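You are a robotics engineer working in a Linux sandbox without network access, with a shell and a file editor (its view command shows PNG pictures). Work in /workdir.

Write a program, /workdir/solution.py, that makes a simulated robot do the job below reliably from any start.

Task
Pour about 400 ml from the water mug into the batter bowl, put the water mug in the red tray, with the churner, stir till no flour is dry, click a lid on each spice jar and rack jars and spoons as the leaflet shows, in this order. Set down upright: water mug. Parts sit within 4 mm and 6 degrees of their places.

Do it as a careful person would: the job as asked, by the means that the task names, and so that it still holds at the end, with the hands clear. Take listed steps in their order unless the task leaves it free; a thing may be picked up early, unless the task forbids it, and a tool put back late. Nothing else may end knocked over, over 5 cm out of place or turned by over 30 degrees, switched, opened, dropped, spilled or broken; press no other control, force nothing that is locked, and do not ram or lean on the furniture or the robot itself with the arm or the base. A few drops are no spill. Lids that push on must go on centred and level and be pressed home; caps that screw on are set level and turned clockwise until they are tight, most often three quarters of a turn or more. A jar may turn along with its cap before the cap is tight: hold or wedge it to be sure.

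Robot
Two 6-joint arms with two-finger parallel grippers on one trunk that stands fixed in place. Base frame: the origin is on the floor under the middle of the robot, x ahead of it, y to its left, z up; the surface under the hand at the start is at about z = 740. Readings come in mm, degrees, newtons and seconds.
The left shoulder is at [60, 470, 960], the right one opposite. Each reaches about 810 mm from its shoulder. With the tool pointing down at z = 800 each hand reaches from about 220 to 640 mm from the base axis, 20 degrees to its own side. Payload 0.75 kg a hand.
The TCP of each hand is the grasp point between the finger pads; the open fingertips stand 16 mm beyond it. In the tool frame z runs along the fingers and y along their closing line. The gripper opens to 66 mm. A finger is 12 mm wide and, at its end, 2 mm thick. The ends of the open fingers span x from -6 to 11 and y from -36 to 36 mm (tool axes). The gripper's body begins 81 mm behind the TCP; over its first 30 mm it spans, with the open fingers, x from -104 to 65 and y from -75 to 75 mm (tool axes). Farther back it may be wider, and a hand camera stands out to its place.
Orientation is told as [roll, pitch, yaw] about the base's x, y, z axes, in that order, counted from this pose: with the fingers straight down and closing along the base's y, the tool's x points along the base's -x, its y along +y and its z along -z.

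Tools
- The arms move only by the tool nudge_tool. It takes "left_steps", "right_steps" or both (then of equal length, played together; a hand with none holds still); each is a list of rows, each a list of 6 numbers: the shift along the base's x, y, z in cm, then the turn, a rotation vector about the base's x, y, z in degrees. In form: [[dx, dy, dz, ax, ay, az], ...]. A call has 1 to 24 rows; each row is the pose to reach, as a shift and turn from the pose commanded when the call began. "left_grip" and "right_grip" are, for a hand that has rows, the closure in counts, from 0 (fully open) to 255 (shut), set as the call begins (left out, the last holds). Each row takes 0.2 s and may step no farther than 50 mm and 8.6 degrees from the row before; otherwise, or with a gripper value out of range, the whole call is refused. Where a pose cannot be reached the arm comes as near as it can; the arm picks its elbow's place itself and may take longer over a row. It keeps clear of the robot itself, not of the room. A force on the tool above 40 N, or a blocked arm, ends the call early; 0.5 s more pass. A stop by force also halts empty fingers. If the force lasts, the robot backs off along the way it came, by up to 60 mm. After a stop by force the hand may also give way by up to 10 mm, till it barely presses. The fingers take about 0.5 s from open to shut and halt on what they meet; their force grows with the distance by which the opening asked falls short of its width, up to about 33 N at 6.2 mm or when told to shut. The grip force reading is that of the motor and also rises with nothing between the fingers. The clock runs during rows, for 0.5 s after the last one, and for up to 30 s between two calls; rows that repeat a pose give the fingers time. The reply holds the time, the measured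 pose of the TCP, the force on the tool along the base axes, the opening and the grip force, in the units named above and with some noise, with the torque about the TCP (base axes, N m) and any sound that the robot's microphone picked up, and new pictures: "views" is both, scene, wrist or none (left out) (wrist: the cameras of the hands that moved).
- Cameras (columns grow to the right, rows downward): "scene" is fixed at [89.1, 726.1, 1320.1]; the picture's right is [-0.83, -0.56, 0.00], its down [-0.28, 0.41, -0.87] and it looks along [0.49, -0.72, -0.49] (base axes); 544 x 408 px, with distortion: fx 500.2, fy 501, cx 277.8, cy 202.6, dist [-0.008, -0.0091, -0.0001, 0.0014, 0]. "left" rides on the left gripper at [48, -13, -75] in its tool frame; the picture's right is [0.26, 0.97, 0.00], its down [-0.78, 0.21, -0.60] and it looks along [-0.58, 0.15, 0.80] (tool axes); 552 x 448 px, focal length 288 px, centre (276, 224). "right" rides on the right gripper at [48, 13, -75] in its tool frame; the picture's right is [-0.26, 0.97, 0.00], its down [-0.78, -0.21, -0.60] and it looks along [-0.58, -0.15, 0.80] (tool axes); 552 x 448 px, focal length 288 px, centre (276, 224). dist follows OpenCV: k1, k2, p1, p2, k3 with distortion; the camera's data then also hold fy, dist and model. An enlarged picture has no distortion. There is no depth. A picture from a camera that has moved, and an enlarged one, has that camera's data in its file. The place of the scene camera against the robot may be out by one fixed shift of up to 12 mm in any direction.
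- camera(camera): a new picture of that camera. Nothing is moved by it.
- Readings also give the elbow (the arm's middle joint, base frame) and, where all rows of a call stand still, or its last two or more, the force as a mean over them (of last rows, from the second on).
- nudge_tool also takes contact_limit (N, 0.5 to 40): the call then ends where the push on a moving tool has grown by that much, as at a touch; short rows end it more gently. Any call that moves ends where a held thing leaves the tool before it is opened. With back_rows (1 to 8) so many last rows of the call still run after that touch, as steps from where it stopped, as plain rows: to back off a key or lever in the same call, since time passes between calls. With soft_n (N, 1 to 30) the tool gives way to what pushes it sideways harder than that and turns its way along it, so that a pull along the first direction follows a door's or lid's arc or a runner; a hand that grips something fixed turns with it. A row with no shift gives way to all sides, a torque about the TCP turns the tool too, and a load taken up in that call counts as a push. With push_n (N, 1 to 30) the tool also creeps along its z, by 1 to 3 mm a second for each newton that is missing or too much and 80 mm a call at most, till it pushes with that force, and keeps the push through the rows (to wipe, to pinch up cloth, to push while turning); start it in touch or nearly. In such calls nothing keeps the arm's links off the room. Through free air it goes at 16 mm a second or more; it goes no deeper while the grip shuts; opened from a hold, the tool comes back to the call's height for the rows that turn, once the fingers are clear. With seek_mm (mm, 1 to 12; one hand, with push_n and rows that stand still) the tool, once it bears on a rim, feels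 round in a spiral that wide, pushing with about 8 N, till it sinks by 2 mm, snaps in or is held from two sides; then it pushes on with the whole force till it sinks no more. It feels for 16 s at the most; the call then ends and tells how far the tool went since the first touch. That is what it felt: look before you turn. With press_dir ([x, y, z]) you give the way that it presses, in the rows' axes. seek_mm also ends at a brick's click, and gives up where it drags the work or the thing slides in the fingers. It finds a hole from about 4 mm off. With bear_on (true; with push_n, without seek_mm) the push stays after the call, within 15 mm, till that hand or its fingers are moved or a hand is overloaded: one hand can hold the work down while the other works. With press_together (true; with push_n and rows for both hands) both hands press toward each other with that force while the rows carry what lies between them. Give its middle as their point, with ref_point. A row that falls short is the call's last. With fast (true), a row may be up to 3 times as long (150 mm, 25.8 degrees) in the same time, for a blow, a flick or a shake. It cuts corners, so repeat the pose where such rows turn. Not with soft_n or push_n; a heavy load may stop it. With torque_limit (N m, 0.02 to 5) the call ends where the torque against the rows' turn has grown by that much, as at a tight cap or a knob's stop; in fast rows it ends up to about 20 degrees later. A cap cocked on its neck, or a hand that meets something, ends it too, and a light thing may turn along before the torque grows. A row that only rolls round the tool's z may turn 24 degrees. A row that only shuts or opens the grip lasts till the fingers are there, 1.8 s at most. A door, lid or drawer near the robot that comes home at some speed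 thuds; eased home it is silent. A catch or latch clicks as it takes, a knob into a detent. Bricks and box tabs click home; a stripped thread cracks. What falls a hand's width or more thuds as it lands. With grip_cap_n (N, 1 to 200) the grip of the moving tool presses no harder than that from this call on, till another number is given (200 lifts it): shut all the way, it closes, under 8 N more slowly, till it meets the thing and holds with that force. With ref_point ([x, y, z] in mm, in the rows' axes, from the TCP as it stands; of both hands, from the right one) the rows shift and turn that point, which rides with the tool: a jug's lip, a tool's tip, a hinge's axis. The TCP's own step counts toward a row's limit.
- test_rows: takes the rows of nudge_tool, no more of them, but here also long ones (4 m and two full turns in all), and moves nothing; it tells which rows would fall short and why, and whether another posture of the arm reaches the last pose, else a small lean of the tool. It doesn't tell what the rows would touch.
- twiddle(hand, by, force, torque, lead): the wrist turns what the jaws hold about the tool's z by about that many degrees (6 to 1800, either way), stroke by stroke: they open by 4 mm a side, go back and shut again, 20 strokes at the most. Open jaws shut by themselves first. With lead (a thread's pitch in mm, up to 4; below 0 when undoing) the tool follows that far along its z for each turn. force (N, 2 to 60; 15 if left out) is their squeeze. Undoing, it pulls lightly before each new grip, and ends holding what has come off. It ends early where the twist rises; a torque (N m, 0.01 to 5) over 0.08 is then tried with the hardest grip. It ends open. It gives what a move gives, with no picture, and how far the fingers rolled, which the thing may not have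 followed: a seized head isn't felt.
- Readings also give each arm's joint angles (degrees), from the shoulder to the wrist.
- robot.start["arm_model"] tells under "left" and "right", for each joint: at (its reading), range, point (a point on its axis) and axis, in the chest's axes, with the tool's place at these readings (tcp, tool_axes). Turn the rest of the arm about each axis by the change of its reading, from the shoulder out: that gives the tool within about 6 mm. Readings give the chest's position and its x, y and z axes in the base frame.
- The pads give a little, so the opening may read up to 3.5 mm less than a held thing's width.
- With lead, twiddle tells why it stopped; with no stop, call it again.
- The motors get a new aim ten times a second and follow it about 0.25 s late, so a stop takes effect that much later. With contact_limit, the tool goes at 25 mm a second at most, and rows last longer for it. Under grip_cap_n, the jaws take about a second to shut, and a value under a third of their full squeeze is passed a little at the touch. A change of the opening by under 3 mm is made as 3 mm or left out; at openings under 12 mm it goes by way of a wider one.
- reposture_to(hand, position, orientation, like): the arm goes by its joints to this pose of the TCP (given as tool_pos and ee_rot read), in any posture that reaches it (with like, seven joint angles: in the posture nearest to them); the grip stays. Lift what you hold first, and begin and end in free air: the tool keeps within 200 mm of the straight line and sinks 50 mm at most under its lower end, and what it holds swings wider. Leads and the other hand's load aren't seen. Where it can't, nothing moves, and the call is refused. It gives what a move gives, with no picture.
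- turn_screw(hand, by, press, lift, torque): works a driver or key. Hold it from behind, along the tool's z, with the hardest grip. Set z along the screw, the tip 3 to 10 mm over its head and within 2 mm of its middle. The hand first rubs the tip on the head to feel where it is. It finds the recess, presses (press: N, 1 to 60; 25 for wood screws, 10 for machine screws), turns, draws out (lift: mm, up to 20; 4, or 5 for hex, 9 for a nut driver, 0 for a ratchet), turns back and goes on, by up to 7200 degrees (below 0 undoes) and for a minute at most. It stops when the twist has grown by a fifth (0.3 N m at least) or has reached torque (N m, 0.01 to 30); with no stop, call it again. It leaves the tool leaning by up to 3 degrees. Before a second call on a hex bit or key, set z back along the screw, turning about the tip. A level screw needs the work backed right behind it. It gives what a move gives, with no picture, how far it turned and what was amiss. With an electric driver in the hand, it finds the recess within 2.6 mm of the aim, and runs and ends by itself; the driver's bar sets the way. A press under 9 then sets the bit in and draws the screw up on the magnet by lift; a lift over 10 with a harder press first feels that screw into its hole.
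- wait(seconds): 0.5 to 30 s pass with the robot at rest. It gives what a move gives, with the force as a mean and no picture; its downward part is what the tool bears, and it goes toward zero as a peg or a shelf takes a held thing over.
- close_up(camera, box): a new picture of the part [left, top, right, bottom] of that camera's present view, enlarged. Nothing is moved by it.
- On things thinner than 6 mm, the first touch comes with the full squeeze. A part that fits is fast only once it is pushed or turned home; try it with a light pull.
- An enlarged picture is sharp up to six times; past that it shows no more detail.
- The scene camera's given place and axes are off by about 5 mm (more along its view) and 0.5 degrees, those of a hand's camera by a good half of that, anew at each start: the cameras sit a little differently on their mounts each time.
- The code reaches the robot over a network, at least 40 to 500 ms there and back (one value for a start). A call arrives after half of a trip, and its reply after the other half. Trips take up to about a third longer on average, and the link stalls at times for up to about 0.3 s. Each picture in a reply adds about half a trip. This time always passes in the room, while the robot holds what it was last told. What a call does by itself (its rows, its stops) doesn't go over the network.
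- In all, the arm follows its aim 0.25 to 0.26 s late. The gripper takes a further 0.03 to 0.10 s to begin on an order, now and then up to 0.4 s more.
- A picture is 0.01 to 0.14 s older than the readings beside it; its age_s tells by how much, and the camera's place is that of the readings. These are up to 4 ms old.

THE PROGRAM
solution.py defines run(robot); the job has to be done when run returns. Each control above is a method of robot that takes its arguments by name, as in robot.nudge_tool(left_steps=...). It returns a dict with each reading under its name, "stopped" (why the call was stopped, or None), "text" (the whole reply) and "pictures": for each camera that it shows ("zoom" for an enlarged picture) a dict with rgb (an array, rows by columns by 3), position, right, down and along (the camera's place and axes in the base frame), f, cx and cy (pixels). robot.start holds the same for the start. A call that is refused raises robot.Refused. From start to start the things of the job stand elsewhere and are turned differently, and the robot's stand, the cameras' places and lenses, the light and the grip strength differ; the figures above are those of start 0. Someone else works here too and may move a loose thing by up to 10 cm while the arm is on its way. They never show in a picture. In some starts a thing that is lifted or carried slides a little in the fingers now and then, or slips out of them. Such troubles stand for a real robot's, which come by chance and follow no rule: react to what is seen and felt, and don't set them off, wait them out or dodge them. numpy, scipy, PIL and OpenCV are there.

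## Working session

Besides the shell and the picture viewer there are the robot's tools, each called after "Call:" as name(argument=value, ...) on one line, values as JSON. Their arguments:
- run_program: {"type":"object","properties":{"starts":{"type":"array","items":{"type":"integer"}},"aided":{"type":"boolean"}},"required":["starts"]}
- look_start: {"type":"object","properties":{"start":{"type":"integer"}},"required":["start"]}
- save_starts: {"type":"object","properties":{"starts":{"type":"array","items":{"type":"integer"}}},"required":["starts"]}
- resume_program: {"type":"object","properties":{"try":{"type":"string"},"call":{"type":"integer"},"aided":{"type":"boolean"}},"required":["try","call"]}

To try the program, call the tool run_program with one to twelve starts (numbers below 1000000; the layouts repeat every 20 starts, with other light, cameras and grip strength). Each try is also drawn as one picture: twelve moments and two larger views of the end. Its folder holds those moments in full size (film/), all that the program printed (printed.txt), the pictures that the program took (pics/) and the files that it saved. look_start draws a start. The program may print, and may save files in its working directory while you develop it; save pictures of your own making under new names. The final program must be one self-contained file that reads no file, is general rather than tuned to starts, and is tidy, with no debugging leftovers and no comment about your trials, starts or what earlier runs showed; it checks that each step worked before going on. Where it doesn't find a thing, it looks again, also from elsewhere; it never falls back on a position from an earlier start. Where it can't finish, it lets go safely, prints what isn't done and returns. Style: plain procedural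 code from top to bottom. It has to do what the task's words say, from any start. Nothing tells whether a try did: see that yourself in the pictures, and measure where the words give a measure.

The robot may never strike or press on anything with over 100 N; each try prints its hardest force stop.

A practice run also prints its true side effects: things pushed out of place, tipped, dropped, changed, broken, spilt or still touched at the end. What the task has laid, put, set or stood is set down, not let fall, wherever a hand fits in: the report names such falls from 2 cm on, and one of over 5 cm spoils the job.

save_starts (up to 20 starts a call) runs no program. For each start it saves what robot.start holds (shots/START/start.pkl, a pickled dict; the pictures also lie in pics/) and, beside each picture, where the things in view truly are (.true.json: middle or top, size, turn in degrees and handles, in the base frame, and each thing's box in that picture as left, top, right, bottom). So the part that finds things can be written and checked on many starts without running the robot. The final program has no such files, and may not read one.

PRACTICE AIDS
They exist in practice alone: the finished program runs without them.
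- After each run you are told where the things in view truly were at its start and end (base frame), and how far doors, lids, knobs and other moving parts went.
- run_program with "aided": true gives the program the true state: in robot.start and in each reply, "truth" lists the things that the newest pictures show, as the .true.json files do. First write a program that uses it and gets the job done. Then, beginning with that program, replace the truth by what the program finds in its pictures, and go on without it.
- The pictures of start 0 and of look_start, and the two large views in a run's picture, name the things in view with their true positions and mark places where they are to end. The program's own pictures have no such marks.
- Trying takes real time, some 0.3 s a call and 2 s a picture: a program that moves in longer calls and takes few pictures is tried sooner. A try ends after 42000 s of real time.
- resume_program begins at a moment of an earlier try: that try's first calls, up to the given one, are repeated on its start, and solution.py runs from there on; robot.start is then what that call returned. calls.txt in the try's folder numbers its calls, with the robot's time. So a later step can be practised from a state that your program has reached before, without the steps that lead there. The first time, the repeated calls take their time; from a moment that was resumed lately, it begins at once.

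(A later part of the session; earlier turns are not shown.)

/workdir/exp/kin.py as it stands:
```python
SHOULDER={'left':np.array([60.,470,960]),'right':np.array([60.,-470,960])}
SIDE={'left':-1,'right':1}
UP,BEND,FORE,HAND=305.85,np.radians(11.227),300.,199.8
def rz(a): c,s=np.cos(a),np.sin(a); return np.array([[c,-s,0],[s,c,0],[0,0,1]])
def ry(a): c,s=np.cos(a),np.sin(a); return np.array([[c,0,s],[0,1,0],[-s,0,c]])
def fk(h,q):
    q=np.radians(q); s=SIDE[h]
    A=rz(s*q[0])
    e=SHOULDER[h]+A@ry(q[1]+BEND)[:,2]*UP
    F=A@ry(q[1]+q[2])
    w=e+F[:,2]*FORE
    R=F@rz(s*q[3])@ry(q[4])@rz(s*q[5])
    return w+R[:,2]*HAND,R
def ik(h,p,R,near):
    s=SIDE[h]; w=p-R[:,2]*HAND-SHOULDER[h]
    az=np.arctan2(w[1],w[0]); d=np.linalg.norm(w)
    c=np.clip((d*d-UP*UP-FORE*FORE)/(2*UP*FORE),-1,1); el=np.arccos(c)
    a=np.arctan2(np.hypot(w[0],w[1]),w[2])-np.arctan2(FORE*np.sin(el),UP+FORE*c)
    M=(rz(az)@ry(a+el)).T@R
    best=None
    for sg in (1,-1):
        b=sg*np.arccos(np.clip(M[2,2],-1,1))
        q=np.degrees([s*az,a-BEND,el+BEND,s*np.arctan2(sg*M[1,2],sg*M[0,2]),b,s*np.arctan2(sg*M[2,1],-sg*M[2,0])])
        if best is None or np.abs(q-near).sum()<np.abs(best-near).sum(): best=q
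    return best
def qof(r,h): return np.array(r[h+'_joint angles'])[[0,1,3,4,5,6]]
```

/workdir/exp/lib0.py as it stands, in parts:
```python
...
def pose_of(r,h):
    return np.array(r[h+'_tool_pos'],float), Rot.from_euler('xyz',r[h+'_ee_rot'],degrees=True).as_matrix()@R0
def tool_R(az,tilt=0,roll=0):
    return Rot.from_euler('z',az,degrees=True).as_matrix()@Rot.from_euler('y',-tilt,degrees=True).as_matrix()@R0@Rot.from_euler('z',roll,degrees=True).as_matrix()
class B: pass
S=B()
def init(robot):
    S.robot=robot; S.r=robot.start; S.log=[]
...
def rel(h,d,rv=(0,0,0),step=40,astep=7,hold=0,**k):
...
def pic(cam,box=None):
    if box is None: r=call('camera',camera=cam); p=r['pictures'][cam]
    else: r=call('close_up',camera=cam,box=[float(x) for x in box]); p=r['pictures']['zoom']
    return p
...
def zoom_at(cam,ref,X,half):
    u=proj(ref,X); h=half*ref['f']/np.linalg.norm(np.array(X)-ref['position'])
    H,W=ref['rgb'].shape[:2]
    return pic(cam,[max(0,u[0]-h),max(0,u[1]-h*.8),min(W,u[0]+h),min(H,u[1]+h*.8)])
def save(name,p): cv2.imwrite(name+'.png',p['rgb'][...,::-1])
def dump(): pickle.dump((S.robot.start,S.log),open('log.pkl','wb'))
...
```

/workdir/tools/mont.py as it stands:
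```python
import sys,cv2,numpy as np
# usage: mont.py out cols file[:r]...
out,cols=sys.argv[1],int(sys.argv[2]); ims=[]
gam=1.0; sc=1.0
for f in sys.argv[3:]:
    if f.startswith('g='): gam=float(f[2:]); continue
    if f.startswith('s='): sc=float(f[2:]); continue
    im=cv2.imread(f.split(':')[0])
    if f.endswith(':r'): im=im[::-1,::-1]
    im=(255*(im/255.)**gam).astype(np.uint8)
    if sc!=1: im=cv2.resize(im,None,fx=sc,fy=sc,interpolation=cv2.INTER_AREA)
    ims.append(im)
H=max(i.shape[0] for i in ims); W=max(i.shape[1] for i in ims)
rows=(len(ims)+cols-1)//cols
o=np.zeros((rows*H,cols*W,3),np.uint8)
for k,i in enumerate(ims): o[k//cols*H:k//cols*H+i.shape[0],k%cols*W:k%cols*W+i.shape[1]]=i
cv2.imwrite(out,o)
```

View /workdir/view/a.png

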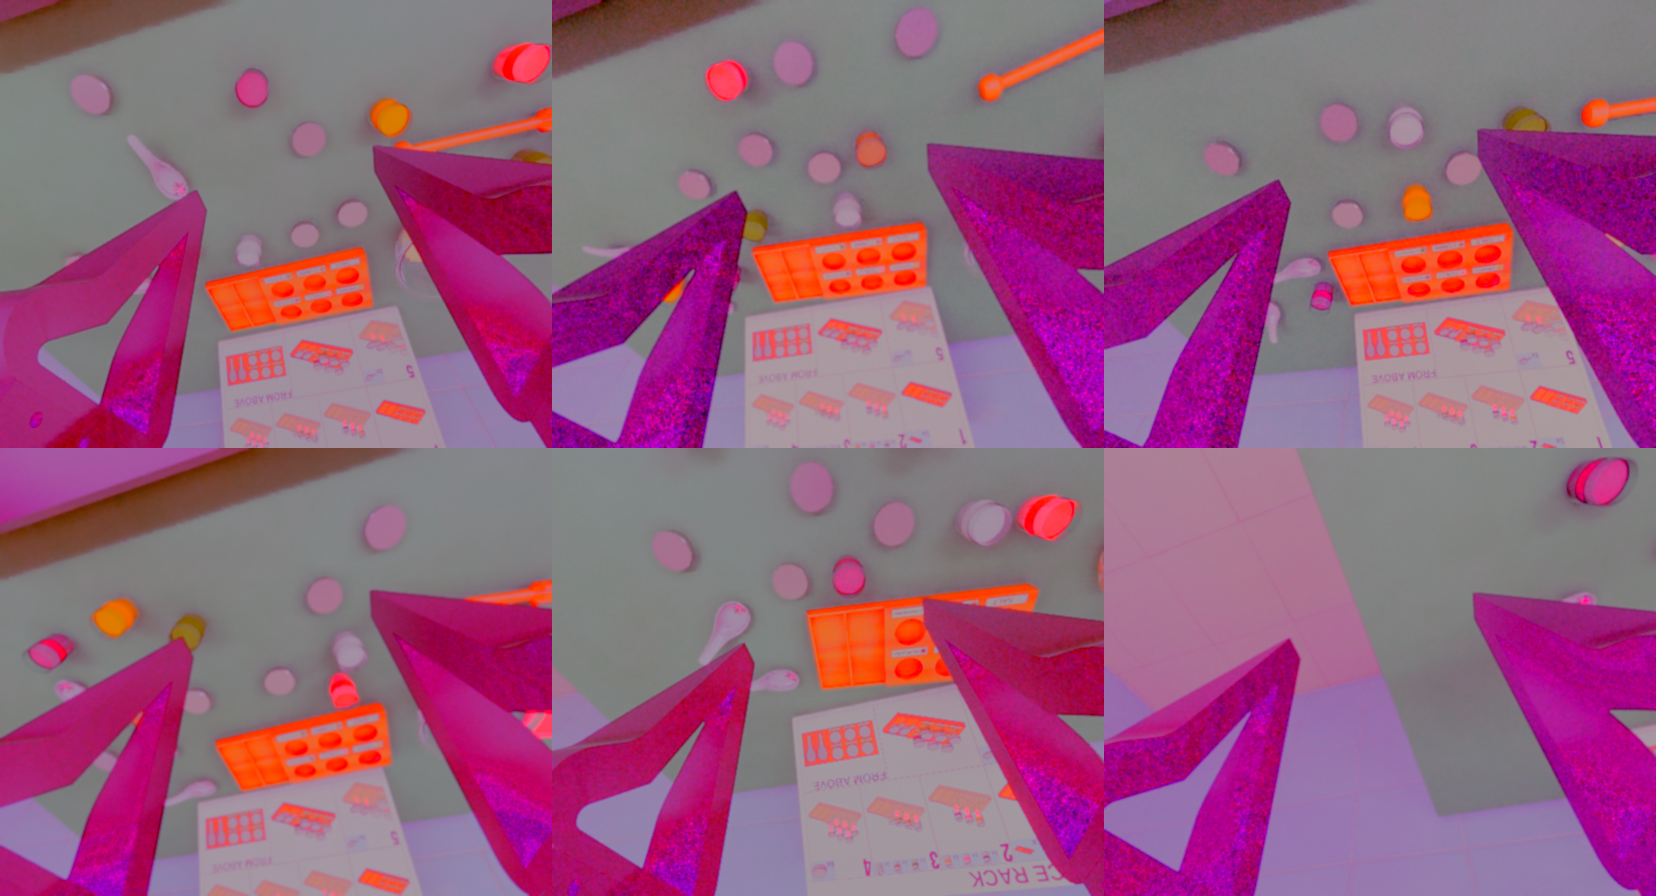

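```bash
cd /workdir; cat > tools/pnp.py <<'E'
exec(open('exp/lib0.py').read()); exec(open('exp/kin.py').read())
from scipy.optimize import least_squares
np.set_printoptions(precision=2,suppress=True,linewidth=200)
def chroma(rgb,s=0.7):
    im=cv2.GaussianBlur(rgb.astype(np.float32),(0,0),s)+4
    L=np.log(im); a=L[...,0]-L[...,1]; b=L[...,2]-L[...,1]; l=L[...,1]
    m=(a<-.08)&(b<-.03)&(b>-.6)&(l>np.log(50))
    for i in range(2):
        t=[np.median(x[m]) for x in (a,b,l)]
        m=(abs(a-t[0])<.08)&(abs(b-t[1])<.08)&(l>t[2]-.5)
    return a-t[0],b-t[1],l-t[2]
A=np.linspace(0,2*np.pi,48,endpoint=False); CIRC=np.c_[np.cos(A),np.sin(A),0*A]
def shape(kind): return CIRC*23.5+[0,0,754.5] if kind=='lid' else np.r_[CIRC*19+[0,0,743],CIRC*21+[0,0,767],CIRC*21+[0,0,783],CIRC*19+[0,0,786]]
def blobs(p):
    a,b,l=chroma(p['rgb'])
    m=((a>.11)|(b<-.35)).astype(np.uint8); m=cv2.morphologyEx(m,cv2.MORPH_OPEN,np.ones((3,3)))
    cs,_=cv2.findContours(m,cv2.RETR_EXTERNAL,cv2.CHAIN_APPROX_NONE); out=[]
    for c in cs:
        x,y,w,h=cv2.boundingRect(c); ar=cv2.contourArea(c)
        if ar<150 or x==0 or y==0 or x+w>=552 or y+h>=448 or ar<.93*cv2.contourArea(cv2.convexHull(c)) or max(w,h)>2.2*min(w,h): continue
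        M=cv2.moments(cv2.convexHull(c)); out.append([M['m10']/M['m00']+.5,M['m01']/M['m00']+.5,np.sqrt(M['m00']/np.pi)+.5])
    return np.array(out).reshape(-1,3)
def campose(p): return np.array(p['position']),orth(np.c_[p['right'],p['down'],p['along']])
def orth(M): u,_,v=np.linalg.svd(M); return u@v
def pred(c,C,p,kind,xy):
    d=(shape(kind)+[xy[0],xy[1],0]-c)@C
    if d[:,2].min()<20: return np.array([1e4,1e4,1])
    u=d[:,:2]/d[:,2:]*p['f']+[p['cx'],p['cy']]
    M=cv2.moments(cv2.convexHull(u.astype(np.float32))); return np.array([M['m10']/M['m00'],M['m01']/M['m00'],np.sqrt(M['m00']/np.pi)])
def solve(p,objs,x0):
    c0,C0=campose(p); B=p.setdefault('B',blobs(p))
    if len(B)<4: return None
    def pose(x): return c0+C0@x[:3],C0@Rot.from_rotvec(x[3:],degrees=True).as_matrix()
    x=x0.copy()
    for gate in (35,12,5):
        P=np.array([pred(*pose(x),p,*o) for o in objs]); D=np.linalg.norm(P[:,None,:2]-B[None,:,:2],axis=2)+3*abs(P[:,None,2]-B[None,:,2])*(gate>5)
        pairs=[(i,D[i].argmin()) for i in range(len(objs)) if D[i].min()<gate and D[:,D[i].argmin()].argmin()==i]
        if len(pairs)<4: return None
        def res(x): return np.r_[np.concatenate([(pred(*pose(x),p,*objs[i])-B[j])*[1,1,.3] for i,j in pairs]),(x[:3]-x0[:3])/20]
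        x=least_squares(res,x,loss='soft_l1',f_scale=1,diff_step=None,x_scale=1,jac=lambda x:np.array([(res(x+d)-res(x-d))/.2 for d in np.eye(6)*.1]).T).x
    return x,*pose(x),np.sqrt(np.mean(res(x)[:-3]**2)),pairs
if __name__=='__main__':
  import sys
  allo={}
  for run in sys.argv[1:]:
    st,log=pickle.load(open(f'runs/{run}/log.pkl','rb'))
    T={(('lid' if 'lid' in t['name'] else 'jar'),tuple(t['centre'][:2])) for n,k,r in log for t in r.get('truth',[]) if 'jar' in t['name']}
    objs=list(T); X0={'left':np.zeros(6),'right':np.zeros(6)}
    for rep in range(3):
      last=st; out=[]; extra=[]
      for n,k,r in log:
        if 'left_tool_pos' in r: last=r
        if n=='camera':
            h=k['camera']; p=r['pictures'][h]; s=solve(p,objs,X0[h])
            if s is None: continue
            x,c,C,err,pairs=s; c0,C0=campose(p); pt,Rt=pose_of(last,h)
            dR=C@C0.T; ptrue=c+dR@(pt-c0)
            if err>1.2: continue
            for j,b in enumerate(p['B']):
                if j not in [q for _,q in pairs] and len(pairs)>4:
                    d=C@[(b[0]-p['cx'])/p['f'],(b[1]-p['cy'])/p['f'],1]; X=c+d*(754.5-c[2])/d[2]
                    if abs(pred(c,C,p,'lid',X)[2]/b[2]-1)<.07: extra.append(X[:2])
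            out.append(dict(h=h,q=ik(h,pt,Rt,qof(last,h)),pt=pt,Rt=Rt,ptrue=ptrue,dR=dR,n=len(pairs),c=c,C=C,c0=c0,C0=C0,x=x,err=err,obs=[(objs[i],p['B'][j]) for i,j in pairs],p={a:b for a,b in p.items() if a!='rgb'}))
      for h in X0:
          xs=[o['x'] for o in out if o['h']==h]
          if xs: X0[h]=np.median(xs,0)
      extra=np.array(extra)
      for e in extra:
          near=extra[np.linalg.norm(extra-e,axis=1)<6]
          if len(near)>=3 and min(np.linalg.norm(e-o[1]) for o in objs)>40: objs.append(('lid',tuple(np.median(near,0))))
    print(run,len(objs),len(out),X0)
    for o in out:
        rv=Rot.from_matrix(o['dR']).as_rotvec(degrees=True)
        if run==sys.argv[1] or o['n']>6: print(o['h'][0],o['q'].round(0),'dTCP',(o['ptrue']-o['pt']).round(1),'rot base',rv.round(1),'tool',(o['Rt'].T@rv).round(1),round(o['err'],2),o['n'])
    allo[run]=out
  pickle.dump(allo,open('/tmp/pnp.pkl','wb'))
E
python3 tools/pnp.py 005_start6 005_start0 005_start12
```

```text
005_start6 12 35 {'left': array([-1.13,  1.37, -2.55, -0.31,  1.56, -1.63]), 'right': array([-5.31, -0.7 , -2.6 ,  0.13,  1.58, -2.37])}
r [ 61.   3. 102.   0.  60.  52.] dTCP [-6.3 -4.1 -1.7] rot base [-0.6 -1.4  2.7] tool [ 0.4 -0.7 -3. ] 0.68 6
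r [ 38.   4. 115.   1.  61.  21.] dTCP [-3.5 -0.2  0.6] rot base [-1.3 -0.1  2.6] tool [ 1.3  0.3 -2.6] 0.4 5
r [ 14. -15. 104.   1.  93.  -1.] dTCP [-9.4 -7.6 -6.5] rot base [ 0.9 -0.8  2.8] tool [-0.6 -1.  -2.8] 0.6 7
r [46. 35. 49.  0. 96. 63.] dTCP [ 5.2 -4.5  3.9] rot base [0.3 2.3 2.8] tool [ 0.4  2.3 -2.8] 0.25 4
r [ 51.  -4. 111.   0.  73.  41.] dTCP [-8.2  1.6 -6.2] rot base [-1.9 -1.4  3.1] tool [ 2.2 -1.  -3. ] 0.3 4
r [ 37.  28.  59.   0. 118.  55.] dTCP [ 0.6  4.1 -0.4] rot base [-0.3  1.5  2.2] tool [ 1.4  0.5 -2.3] 0.69 6
r [ 22.  -6. 140.   1.  16.  41.] dTCP [-4.8 -2.  -1.4] rot base [-0.9 -0.5  3. ] tool [-0.5  0.3 -3.1] 0.64 4
r [47. 27. 69. -0. 98. 57.] dTCP [ 0.2 -0.   2.2] rot base [-0.2  1.5  2.6] tool [ 0.8  0.8 -2.8] 0.7 7
r [24. 15. 88.  0. 77. 19.] dTCP [ -4.6 -15.2   4.7] rot base [3.3 0.4 3. ] tool [-3.3  0.2 -3.1] 0.45 4
r [ 59.  38.  54.  -0. 103.  68.] dTCP [-2.   1.4  2.6] rot base [-0.6  0.9  2.6] tool [ 1.   0.2 -2.7] 0.61 6
r [43. 29. 65.  1. 88. 22.] dTCP [ 1.3 -3.2  1.5] rot base [-0.5  1.5  2.7] tool [-0.   1.5 -2.7] 0.64 5
r [47. 16. 91.  0. 75. 30.] dTCP [-1.5 -9.4  3.8] rot base [0.7 0.8 3.2] tool [-0.8  0.5 -3.2] 0.77 6
r [50. -9. 97.  1. 92. 13.] dTCP [ 0.1 -8.   1.8] rot base [0.1 0.6 2.8] tool [-0.4  0.5 -2.8] 0.43 9
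r [28. 20. 89.  1. 72. -9.] dTCP [ 2.9 -0.8  1.1] rot base [-1.1  2.3  2.5] tool [-0.4  2.6 -2.4] 0.96 5
r [48. 38. 44.  0. 98. 51.] dTCP [6.7 0.6 1.5] rot base [-0.9  2.5  2.3] tool [ 1.   2.4 -2.3] 0.17 4
r [48. 39. 44.  0. 98. 51.] dTCP [8.6 1.  1.5] rot base [-1.   3.   2.3] tool [ 1.2  2.9 -2.3] 0.22 4
r [48. 38. 44. -0. 99. 51.] dTCP [8.4 1.5 1.4] rot base [-1.1  2.8  2.2] tool [ 1.2  2.8 -2.3] 0.19 4
r [ 47.  -9. 121.   0.  68.  28.] dTCP [-7.  -4.6 -1.7] rot base [-0.3 -1.   3.4] tool [ 0.7 -0.8 -3.4] 0.8 5
r [ 22. -27. 123.   1.  84.   2.] dTCP [-4.2 -1.1 -2.3] rot base [-0.7 -0.1  2.8] tool [ 0.7  0.2 -2.8] 0.57 7
r [18. 30. 79.  1. 96.  4.] dTCP [ -4.7 -12.6   1.9] rot base [4.5 0.1 2.9] tool [-2.7 -1.1 -4.4] 0.58 4
r [ 47.  18.  87.  -0. 100.  66.] dTCP [-1.8  0.2  3.1] rot base [0.3 1.1 2.3] tool [ 0.5  0.1 -2.6] 0.6 6
r [ 13. -38. 144.   1.  59.  -5.] dTCP [-4.7 -3.6 -2.6] rot base [-0.5 -0.4  2.8] tool [-0.1 -0.2 -2.9] 0.3 4
r [ 18.  -2. 119.   2.  49.  -4.] dTCP [-5.7 -8.4 -1.6] rot base [ 1.  -0.5  2.9] tool [-1.4 -0.8 -2.6] 0.32 4
r [39. 30. 58.  1. 92. -7.] dTCP [ 0.2 -3.4  2.3] rot base [-0.6  0.8  2.8] tool [-0.2  1.  -2.8] 0.77 4
r [47. 33. 71.  1. 91. -9.] dTCP [ 2.7 -9.7  3.1] rot base [1.4 1.6 2.8] tool [-1.3 -0.1 -3.3] 1.04 4
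r [47. 34. 71.  1. 91. -9.] dTCP [ 1.9 -8.7  2.9] rot base [1.3 1.4 2.7] tool [-1.  -0.1 -3.1] 1.11 4
r [47. 33. 73.  1. 90. -9.] dTCP [ 2.6 -9.8  3. ] rot base [1.6 1.6 2.8] tool [-1.3 -0.2 -3.3] 0.94 4
l [64. 26. 66.  0. 88. 27.] dTCP [-2.9  0.3  2.1] rot base [ 0.1 -1.2  2.2] tool [-0.8 -0.9 -2.2] 0.37 4
l [ 59.  30.  50.   1. 102.   0.] dTCP [0.8 0.7 4.2] rot base [ 0.7 -0.4  2.2] tool [-0.6  0.4 -2.2] 0.49 8
l [61. 29. 61.  0. 91. 28.] dTCP [-1.8 -2.2  2.3] rot base [ 0.7 -0.9  2.4] tool [-1.  -0.3 -2.4] 0.54 4
l [61. 28. 62.  0. 91. 28.] dTCP [-0.9 -2.4  3.2] rot base [ 0.7 -0.7  2.4] tool [-0.9 -0.2 -2.4] 0.57 4
l [61. 27. 62.  0. 91. 28.] dTCP [3.4 3.7 0.3] rot base [-0.6 -0.   2.4] tool [ 0.5 -0.4 -2.4] 0.88 5
l [ 49.  26.  67.   1. 103.  -7.] dTCP [5.6 4.8 4.9] rot base [0.4 0.5 2. ] tool [ 0.7  0.5 -1.9] 0.57 5
l [ 59.  37.  45.   1. 112.  18.] dTCP [1.8 1.2 2.8] rot base [ 0.2 -0.7  2.2] tool [-0.  -0.2 -2.3] 0.45 5
l [ 64.  31.  43.   0. 107.  59.] dTCP [-6.4 -0.1 -1.8] rot base [ 0.  -2.1  2. ] tool [-0.2 -2.1 -2.1] 0.42 5
005_start0 12 32 {'left': array([-7.6 , -9.75,  2.85, -4.04, -2.64,  2.87]), 'right': array([-1.29, -2.94,  1.46, -0.  , -0.95, -1.15])}
r [47. 28. 69.  0. 99. 57.] dTCP [ 2.4  0.6 -1.6] rot base [-2.2  1.2  0.2] tool [2.4 0.8 0. ] 0.38 7
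r [43. 29. 65.  0. 87. 22.] dTCP [-1.4 -2.6 -2.9] rot base [-1.6  0.7  0.5] tool [ 1.2  1.2 -0.5] 0.65 7
r [47. 16. 90.  0. 75. 30.] dTCP [-3.8 -2.1 -4.7] rot base [-1.6 -0.6  0.4] tool [ 1.8 -0.1 -0.4] 0.79 7
r [ 50. -10.  98.   1.  92.  13.] dTCP [-4.3 -5.8 -4.8] rot base [-1.1 -0.3  0.3] tool [ 1.1  0.5 -0.3] 0.35 8
r [48. 38. 44.  0. 98. 51.] dTCP [-3.1 -3.7 -1.9] rot base [-1.5  0.4  0.4] tool [ 1.5  0.3 -0.4] 0.52 7
r [48. 39. 44.  0. 99. 51.] dTCP [-2.5 -4.2 -1. ] rot base [-1.4  0.5  0.5] tool [ 1.4  0.4 -0.5] 0.53 7
r [48. 38. 44.  0. 99. 51.] dTCP [-2.6 -3.6 -1.6] rot base [-1.5  0.5  0.4] tool [ 1.5  0.4 -0.4] 0.52 7
r [ 47.  -9. 120.   0.  69.  28.] dTCP [-3.5 -1.6 -4.5] rot base [-1.5 -0.6  0.3] tool [ 1.6 -0.1 -0.3] 0.36 7
l [ 49.  26.  66.   1. 104.  -7.] dTCP [ -9.2 -14.9  -5.4] rot base [-0.6 -4.7 -3.3] tool [-4.4 -3.   2.4] 0.92 7
005_start12 11 18 {'left': array([ -6.03, -13.95,   1.5 ,  -4.71,   2.13,  -0.42]), 'right': array([-5.99,  9.06,  3.61,  2.51,  2.85, -4.32])}
```

```bash
cd /workdir; cat > exp/e3.py <<'E'
def run(robot):
    init(robot)
    cmd={h:list(pose_of(S.r,h)) for h in SIDE}
    def go(h,p,R):
        pc,Rc=cmd[h]
        rel(h,np.array(p)-pc,Rot.from_matrix(R@Rc.T).as_rotvec(degrees=True),hold=1)
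        cmd[h]=[np.array(p,float),R]
    def look(h,X,back,z,tilt,half,name,az=None):
        X=np.array(X,float); d=X-SHOULDER[h]
        if az is None: az=np.degrees(np.arctan2(d[1],d[0]))
        u=np.array([np.cos(np.radians(az)),np.sin(np.radians(az)),0])
        p=X-u*back; p[2]=z
        go(h,p,tool_R(az,tilt)); ref=pic(h); save(name+'_full',ref); save(name,zoom_at(h,ref,X,half))
    look('left',[546,267,840],40,960,0,75,'mug_top')
    look('left',[640,100,780],110,930,10,105,'bowl')
    look('left',[734,281,745],150,930,15,75,'tray')
    look('left',[455,146,756],0,920,0,130,'churner',az=0)
    look('left',[455,245,756],0,840,0,35,'churner_head',az=0)
    go('left',[400,250,950],tool_R(0)); look('left',[530,310,805],190,860,45,80,'mug_side',az=10)
    go('left',[300,420,1060],tool_R(-10))
    look('right',[561,-58,750],30,850,10,36,'lid')
    look('right',[561,-58,750],150,850,25,36,'lid_side')
    look('right',[459,-82,775],-20,870,0,36,'jar_top')
    look('right',[315,-185,770],170,830,35,40,'jar_side',az=80)
    go('right',[400,-250,950],tool_R(20))
    look('right',[688,-176,768],120,980,0,175,'rack',az=0)
    look('right',[688,-280,760],90,880,10,85,'slots',az=0)
    look('right',[684,-482,758],80,880,0,70,'spoon')
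    look('right',[684,-482,758],200,800,45,70,'spoon_side',az=-14)
    go('right',[400,-350,1000],tool_R(20))
    dump()
E
cat exp/lib0.py exp/kin.py exp/e3.py > solution.py
```

```text
(no output)
```

Call:
run_program(starts=[0])

```text
start 0: the program ran to its end; ended at 54 s after 46 calls; force stops 0; side effects: none; picture: runs/006_start0/film.png
truly, at the start (base frame, mm): water mug middle [539.0, 286.0, 805.0], turned 109.0 degrees; batter bowl middle [640.0, 100.0, 780.0], turned -92.0 degrees; mug tray top [734.0, 281.0, 745.0], turned -86.0 degrees; churner middle [455.0, 146.0, 756.0], turned -1.0 degrees; teak spice rack middle [688.0, -176.0, 754.0], turned -92.0 degrees; turmeric jar middle [459.0, -82.0, 769.0], turned -33.0 degrees; chilli jar middle [315.0, -185.0, 769.0], turned -129.0 degrees; mustard jar middle [545.0, -297.0, 769.0], turned -46.0 degrees; salt jar middle [547.0, -162.0, 769.0], turned -137.0 degrees; cumin jar middle [461.0, -318.0, 769.0], turned 82.0 degrees; coriander jar middle [373.0, -276.0, 769.0], turned 89.0 degrees; tasting spoon middle [772.0, -435.0, 758.0], turned -78.0 degrees; tasting spoon middle [684.0, -482.0, 758.0], turned -104.0 degrees; steel jar lid middle [376.0, 252.0, 747.0], turned 15.0 degrees; steel jar lid middle [561.0, -58.0, 747.0], turned -102.0 degrees; steel jar lid middle [347.0, 90.0, 747.0], turned 167.0 degrees
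truly, at the end (base frame, mm): water mug middle [539.0, 286.0, 805.0], turned 109.0 degrees; batter bowl middle [640.0, 100.0, 780.0], turned -92.0 degrees; mug tray top [734.0, 281.0, 745.0], turned -86.0 degrees; churner middle [455.0, 146.0, 756.0], turned -1.0 degrees; teak spice rack middle [688.0, -176.0, 754.0], turned -92.0 degrees; turmeric jar middle [459.0, -82.0, 769.0], turned -33.0 degrees; chilli jar middle [315.0, -185.0, 769.0], turned -129.0 degrees; mustard jar middle [545.0, -297.0, 769.0], turned -46.0 degrees; salt jar middle [547.0, -162.0, 769.0], turned -137.0 degrees; cumin jar middle [461.0, -318.0, 769.0], turned 82.0 degrees; coriander jar middle [373.0, -276.0, 769.0], turned 89.0 degrees; tasting spoon middle [772.0, -435.0, 758.0], turned -78.0 degrees; tasting spoon middle [684.0, -482.0, 758.0], turned -104.0 degrees; steel jar lid middle [376.0, 252.0, 747.0], turned 15.0 degrees; steel jar lid middle [561.0, -58.0, 747.0], turned -102.0 degrees; steel jar lid middle [347.0, 90.0, 747.0], turned 167.0 degrees
```

```bash
cd /workdir; d=runs/006_start0; python3 tools/mont.py view/a.png 3 g=0.8 $d/{lid,lid_side,jar_top,jar_side,spoon,spoon_side}.png:r; python3 tools/mont.py view/b.png 3 g=0.8 $d/{mug_top,mug_side,bowl,tray,churner,churner_head,rack,slots}.png:r
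```

```text
(no output)
```

View /workdir/view/a.png

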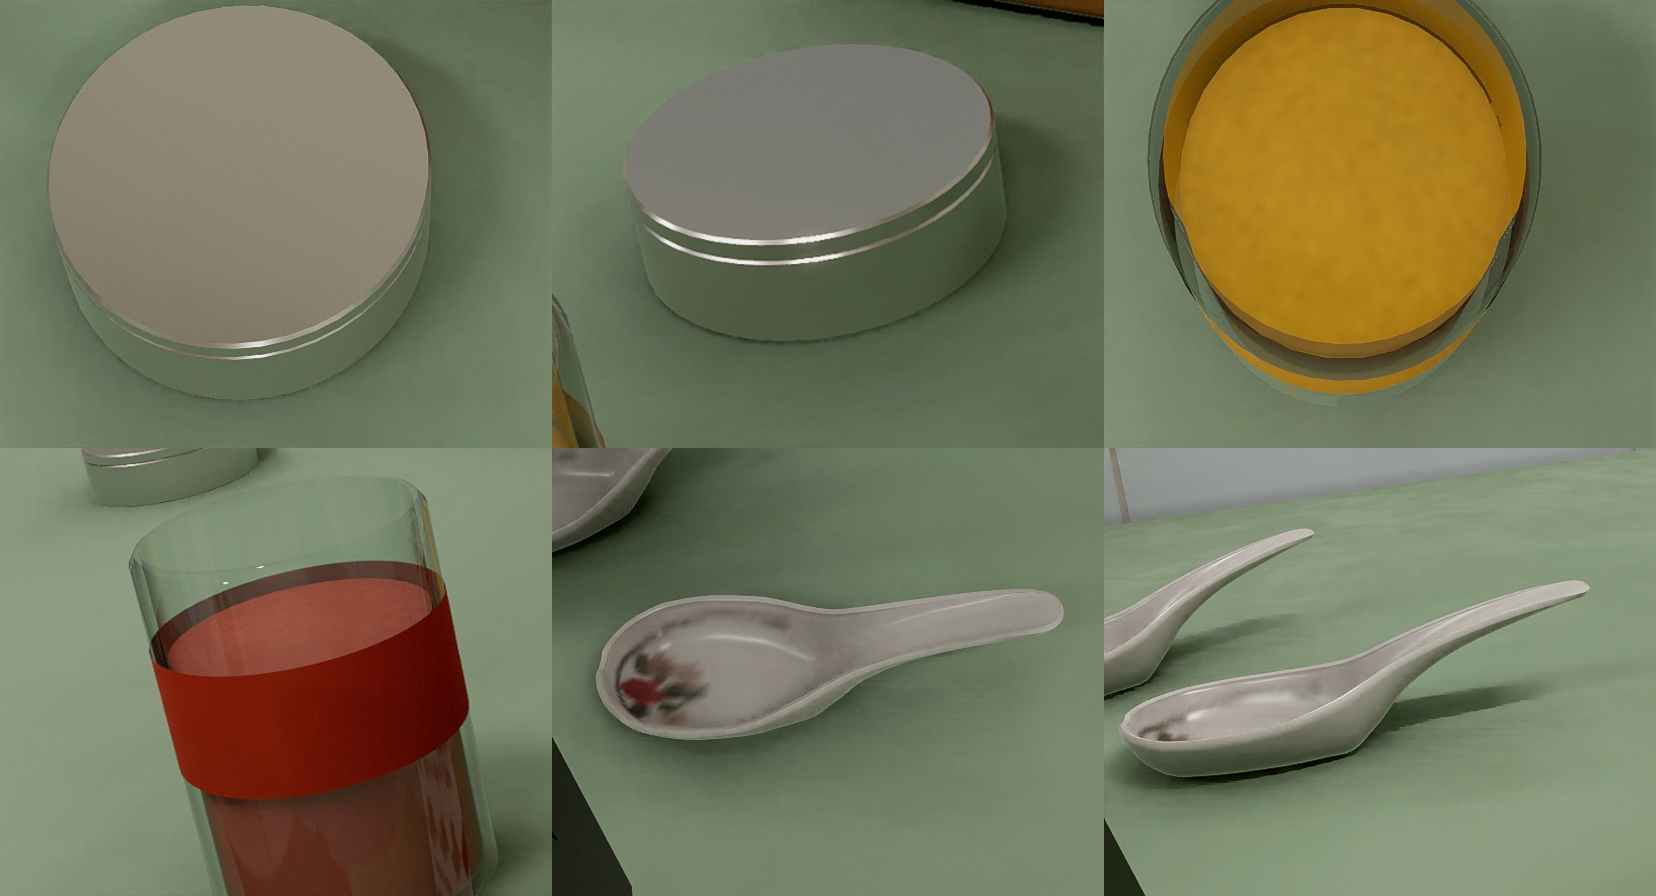

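View /workdir/view/b.png

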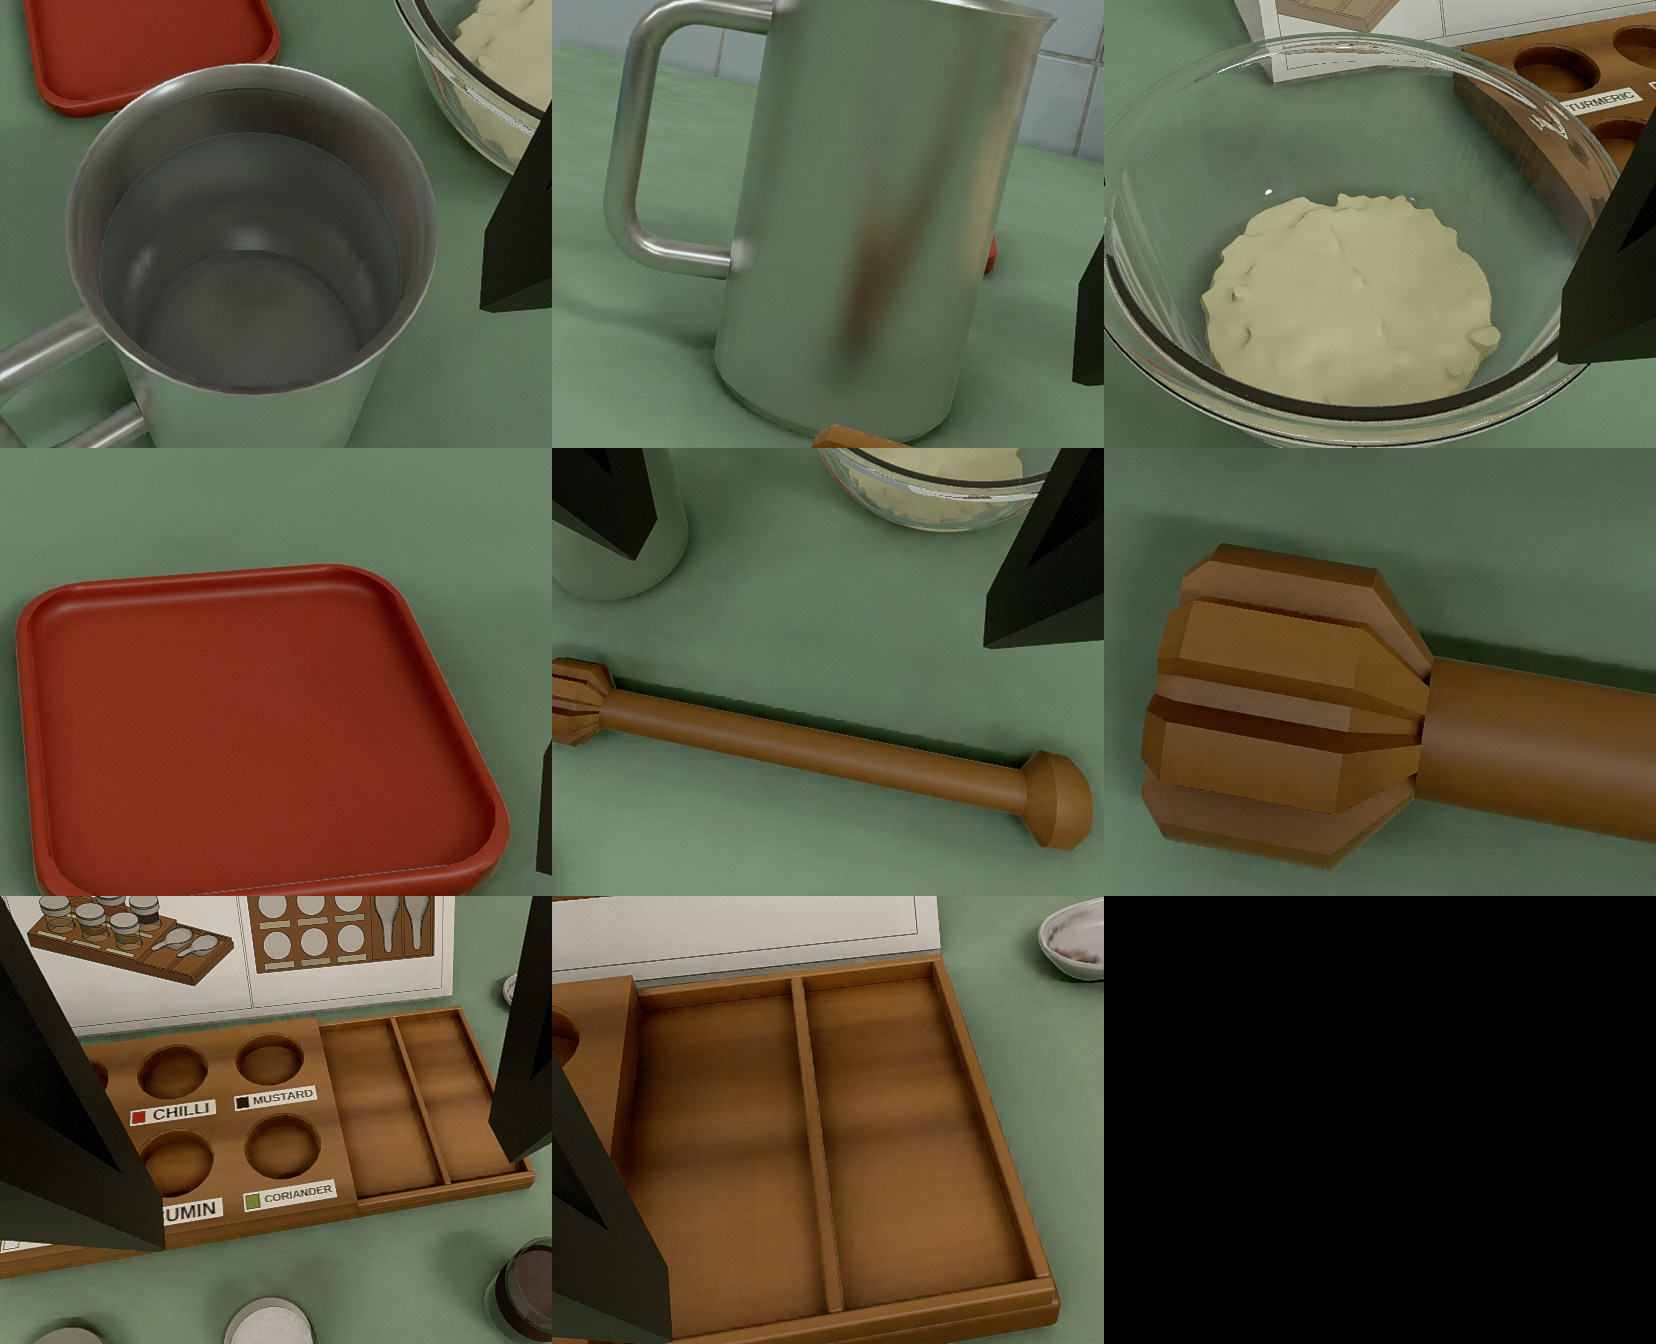

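```bash
cd /workdir
cat > /tmp/c.py <<'E'
exec(open('tools/pnp.py').read().split("if __name__")[0])
import json
p=json.load(open('runs/003_start0/pics/003_zoom.json')); im=cv2.imread('runs/003_start0/rack_r.png')
c0,C0=campose(p)
def un(u,v): return [552-(u-1104),448-v]
# rack frame: u along the length (to robot's right), v toward the back
pts=[(1143,136),(1436,108),(1142,281),(1477,239),(1579,102),(1638,226),(1150,306)]
obs=np.array([un(*q) for q in pts],float)
a=np.radians(-92); U=np.array([np.cos(a),np.sin(a),0]); V=np.array([-U[1],U[0],0]); O=np.array([688,-176,740.])
def W(u,v,z): return O+U*u+V*v+[0,0,z]
def cam(x): return c0+x[:3],Rot.from_rotvec(x[3:6],degrees=True).as_matrix()@C0
def pr(x,X):
    c,C=cam(x); d=(np.array(X)-c)@C; return d[...,:2]/d[...,2:]*p['f']+[p['cx'],p['cy']]
def res(x):
    L,hw=x[6:]
    X=[W(-159,72,28),W(L,72,28),W(-159,-72,28),W(L,-72,28),W(159,72,hw),W(159,-72,hw),W(-159,-72,0)]
    return np.r_[(pr(x,X)-obs).ravel(),x[:3]/5]
x=least_squares(res,[0,0,0,0,0,0,45,18]).x; print(x,res(x))
us,vs=np.meshgrid(np.arange(-170,170,.25),np.arange(85,-85,-.25))
X=O+us[...,None]*U+vs[...,None]*V+[0,0,28]; m=(pr(x,X)-.5).astype(np.float32)
o=cv2.remap(im,m[...,0],m[...,1],cv2.INTER_CUBIC); o=(255*(o/255)**.7).astype(np.uint8)
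for u in range(-160,170,20): cv2.line(o,((u+170)*4,0),((u+170)*4,680),(255,255,0),1); cv2.putText(o,str(u),((u+170)*4,12),0,.4,(0,0,255))
for v in range(-80,90,20): cv2.line(o,(0,(85-v)*4),(1360,(85-v)*4),(255,255,0),1); cv2.putText(o,str(v),(0,(85-v)*4),0,.4,(0,0,255))
cv2.imwrite('view/a.png',o)
E
python3 /tmp/c.py
```

```text
[-7.44 -4.84  1.46 -1.68 -0.04  0.62 48.91 22.97] [-0.34  1.43  0.15 -0.4   1.82  3.17 -0.19 -0.18  1.08  0.48 -0.44 -0.42 -2.18 -4.17 -1.49 -0.97  0.29]
```

View /workdir/view/a.png

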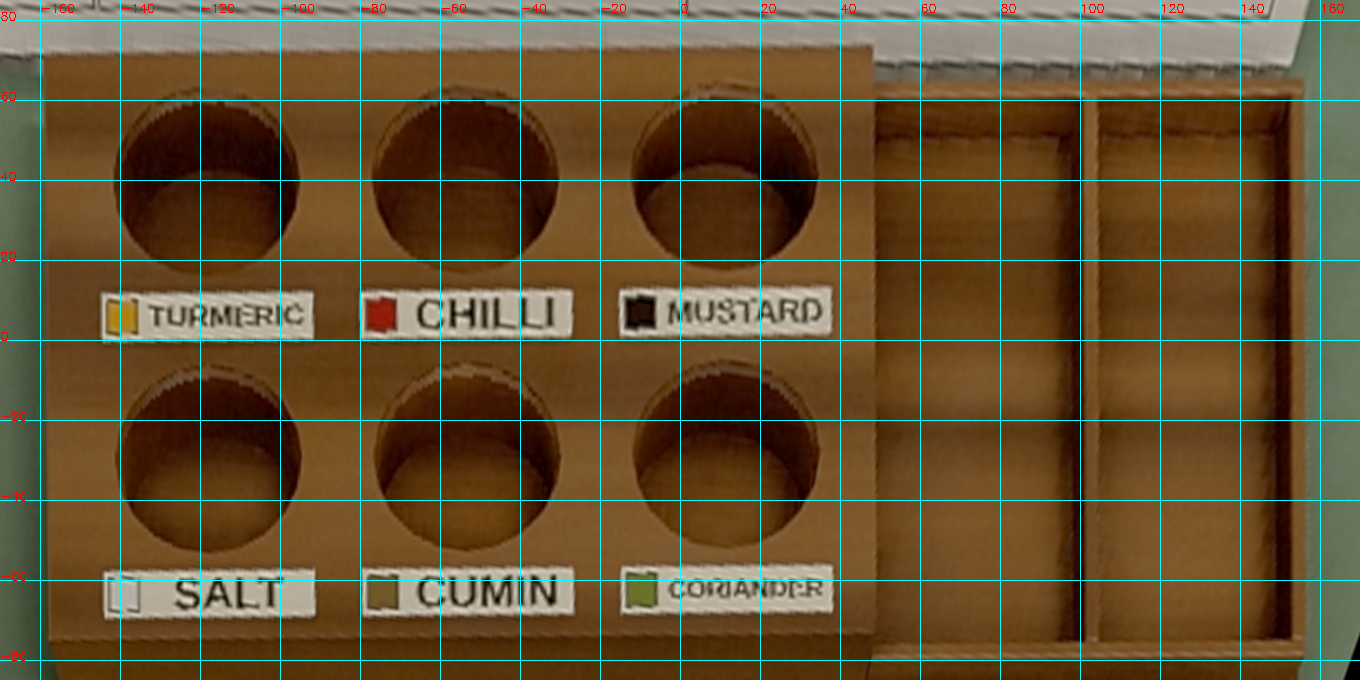

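```bash
cd /workdir; cat > tools/edge.py <<'E'
exec(open('tools/pnp.py').read().split("if __name__")[0])
def mkview(p,c=None,C=None,table=None):
    v=dict(f=p['f'],cx=p['cx'],cy=p['cy']); v['c'],v['C']=campose(p) if c is None else (c,C)
    v['im']=cv2.GaussianBlur(p['rgb'].astype(np.float32),(0,0),.6)
    v['a'],v['b'],v['l']=chroma(p['rgb'])
    dark=(v['l']<-1.3).astype(np.uint8); dark=cv2.morphologyEx(dark,cv2.MORPH_OPEN,np.ones((5,5)))
    n,lab,st,_=cv2.connectedComponentsWithStats(dark)
    big=np.isin(lab,[i for i in range(1,n) if st[i,4]>6000]).astype(np.uint8)
    v['free']=1-cv2.dilate(big,np.ones((9,9))).astype(np.float32)
    v['obj']=np.clip(np.hypot(v['a'],v['b'])/.3,0,1)
    v['grey']=np.clip(v['a']/.25,0,1)
    v['pale']=np.clip((.8-v['a'])/.5,0,1)
    v['wood']=1-v['pale']
    return v
def pj(v,X):
    d=(X-v['c'])@v['C']; return d[...,:2]/np.maximum(d[...,2:],1)*v['f']+[v['cx'],v['cy']]
def samp(im,uv):
    m=(uv-.5).astype(np.float32); return cv2.remap(im,m[...,0],m[...,1],cv2.INTER_LINEAR,borderMode=cv2.BORDER_REPLICATE)
def trace(v,field,X,T,O,reach,minc=.25):
    u=pj(v,X); t=pj(v,X+T*.2)-u; n=t[:,::-1]*[1,-1]/np.maximum(np.linalg.norm(t,axis=1,keepdims=True),1e-9)
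    n*=np.sign(((pj(v,X+O*.2)-u)*n).sum(1))[:,None]
    s=np.arange(-reach-3,reach+3.01,.5); uv=u[:,None]+s[:,None]*n[:,None]
    rgb=samp(v['im'],uv); g=np.linalg.norm(rgb[:,2:]-rgb[:,:-2],axis=2); g=np.pad(g,((0,0),(1,1)))
    if field:
        F=samp(v[field],uv); d=F[:,3:-9]-F[:,9:-3]
    else: d=g[:,6:-6]/20
    k=(d*(1-.4*(s[6:-6]/reach)**2)).argmax(1); i=np.arange(len(k)); ok=d[i,k]>minc; k+=6
    w=k[:,None]+np.arange(-3,4); k=w[i,g[i[:,None],w].argmax(1)]
    l,m,r=g[i,k-1],g[i,k],g[i,k+1]; off=s[k]+.5*np.clip(.5*(l-r)/np.minimum(l-2*m+r,-1e-6),-1,1)
    e=u+off[:,None]*n; H,W=v['a'].shape
    ok&=(samp(v['free'],e[None])[0]>.99)&(e[:,0]>3)&(e[:,1]>3)&(e[:,0]<W-3)&(e[:,1]<H-3)
    return e,n,ok
def ring(c,r,z,a):
    o=np.c_[np.cos(a),np.sin(a),0*a]; return np.array([c[0],c[1],z])+r*o,np.c_[-o[:,1],o[:,0],0*a],o
def seg(p,q,o,n):
    t=(np.arange(n)[:,None]+1)/(n+1); p,q=np.array(p,float),np.array(q,float)
    return p+t*(q-p),np.tile((q-p)/np.linalg.norm(q-p),(n,1)),np.tile(np.array(o,float),(n,1))
def cat(L): return [np.concatenate(x) for x in zip(*L)]
def rect(u0,u1,v0,v1,z,n,m):
    return cat([seg([u0,v0,z],[u1,v0,z],[0,-1,0],n),seg([u0,v1,z],[u1,v1,z],[0,1,0],n),seg([u0,v0,z],[u0,v1,z],[-1,0,0],m),seg([u1,v0,z],[u1,v1,z],[1,0,0],m)])
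def draw(v,items,name,up=2):
    im=cv2.resize(np.clip(v['im'],0,255).astype(np.uint8)[...,::-1],None,fx=up,fy=up,interpolation=cv2.INTER_CUBIC)
    for u,col in items:
        for x in u:
            if np.abs(x).max()<5000: cv2.circle(im,(int((x[0]*up-.5)*8),int((x[1]*up-.5)*8)),8,col,-1,cv2.LINE_AA,3)
    if name: cv2.imwrite(name,im)
    return im
E
cat > /tmp/d.py <<'E'
exec(open('tools/edge.py').read())
st,log=pickle.load(open('runs/006_start0/log.pkl','rb'))
Z=[r['pictures']['zoom'] for n,k,r in log if n=='close_up']
p=Z[9]; c0,C0=campose(p)
def un(u,v): return [552-u,448-(v-448)]
# hand-picked points on the circles of the jar
obs={'bt':[(151,645),(158,667),(200,676),(260,674),(330,660),(400,634),(440,607)],'bb':[(183,778),(220,796),(270,799),(330,790),(400,764),(450,730),(467,708)],'top':[(131,560),(170,528),(240,497),(320,480),(390,476),(426,497)],'bot':[(497,862),(480,885)]}
def res(x):
    c=c0+x[:3]; C=Rot.from_rotvec(x[3:6],degrees=True).as_matrix()@C0; v=dict(c=c,C=C,f=p['f'],cx=p['cx'],cy=p['cy']); o=[]
    for k,(r,z) in dict(bt=(21.2,x[6]),bb=(21.2,x[7]),top=(20.6,57.7),bot=(20.8,1)).items():
        u=pj(v,ring([315,-185],r,740+z,np.linspace(0,6.2832,3000))[0])
        for q in obs[k]: o.append(np.linalg.norm(u-un(*q),axis=1).min())
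    return np.r_[o,x[:3]/10,x[3:6]/2]
best=min((least_squares(res,np.r_[np.random.randn(3)*4,0,0,0,43,25],diff_step=1e-2,x_scale=1) for i in range(12)),key=lambda s:s.cost); print(best.x,best.fun)
E
python3 /tmp/d.py
```

```text
[-0.76 -1.27 -3.38  2.08  0.13  0.71 43.25 25.67] [ 1.62  1.25  1.04  0.81  0.76  0.34  1.74  1.21  1.75  2.26  1.54  1.86  4.18  0.07  0.6   5.52  0.53  0.47  2.72  5.74  1.97  4.89 -0.08 -0.13 -0.34  1.04  0.07  0.36]
```

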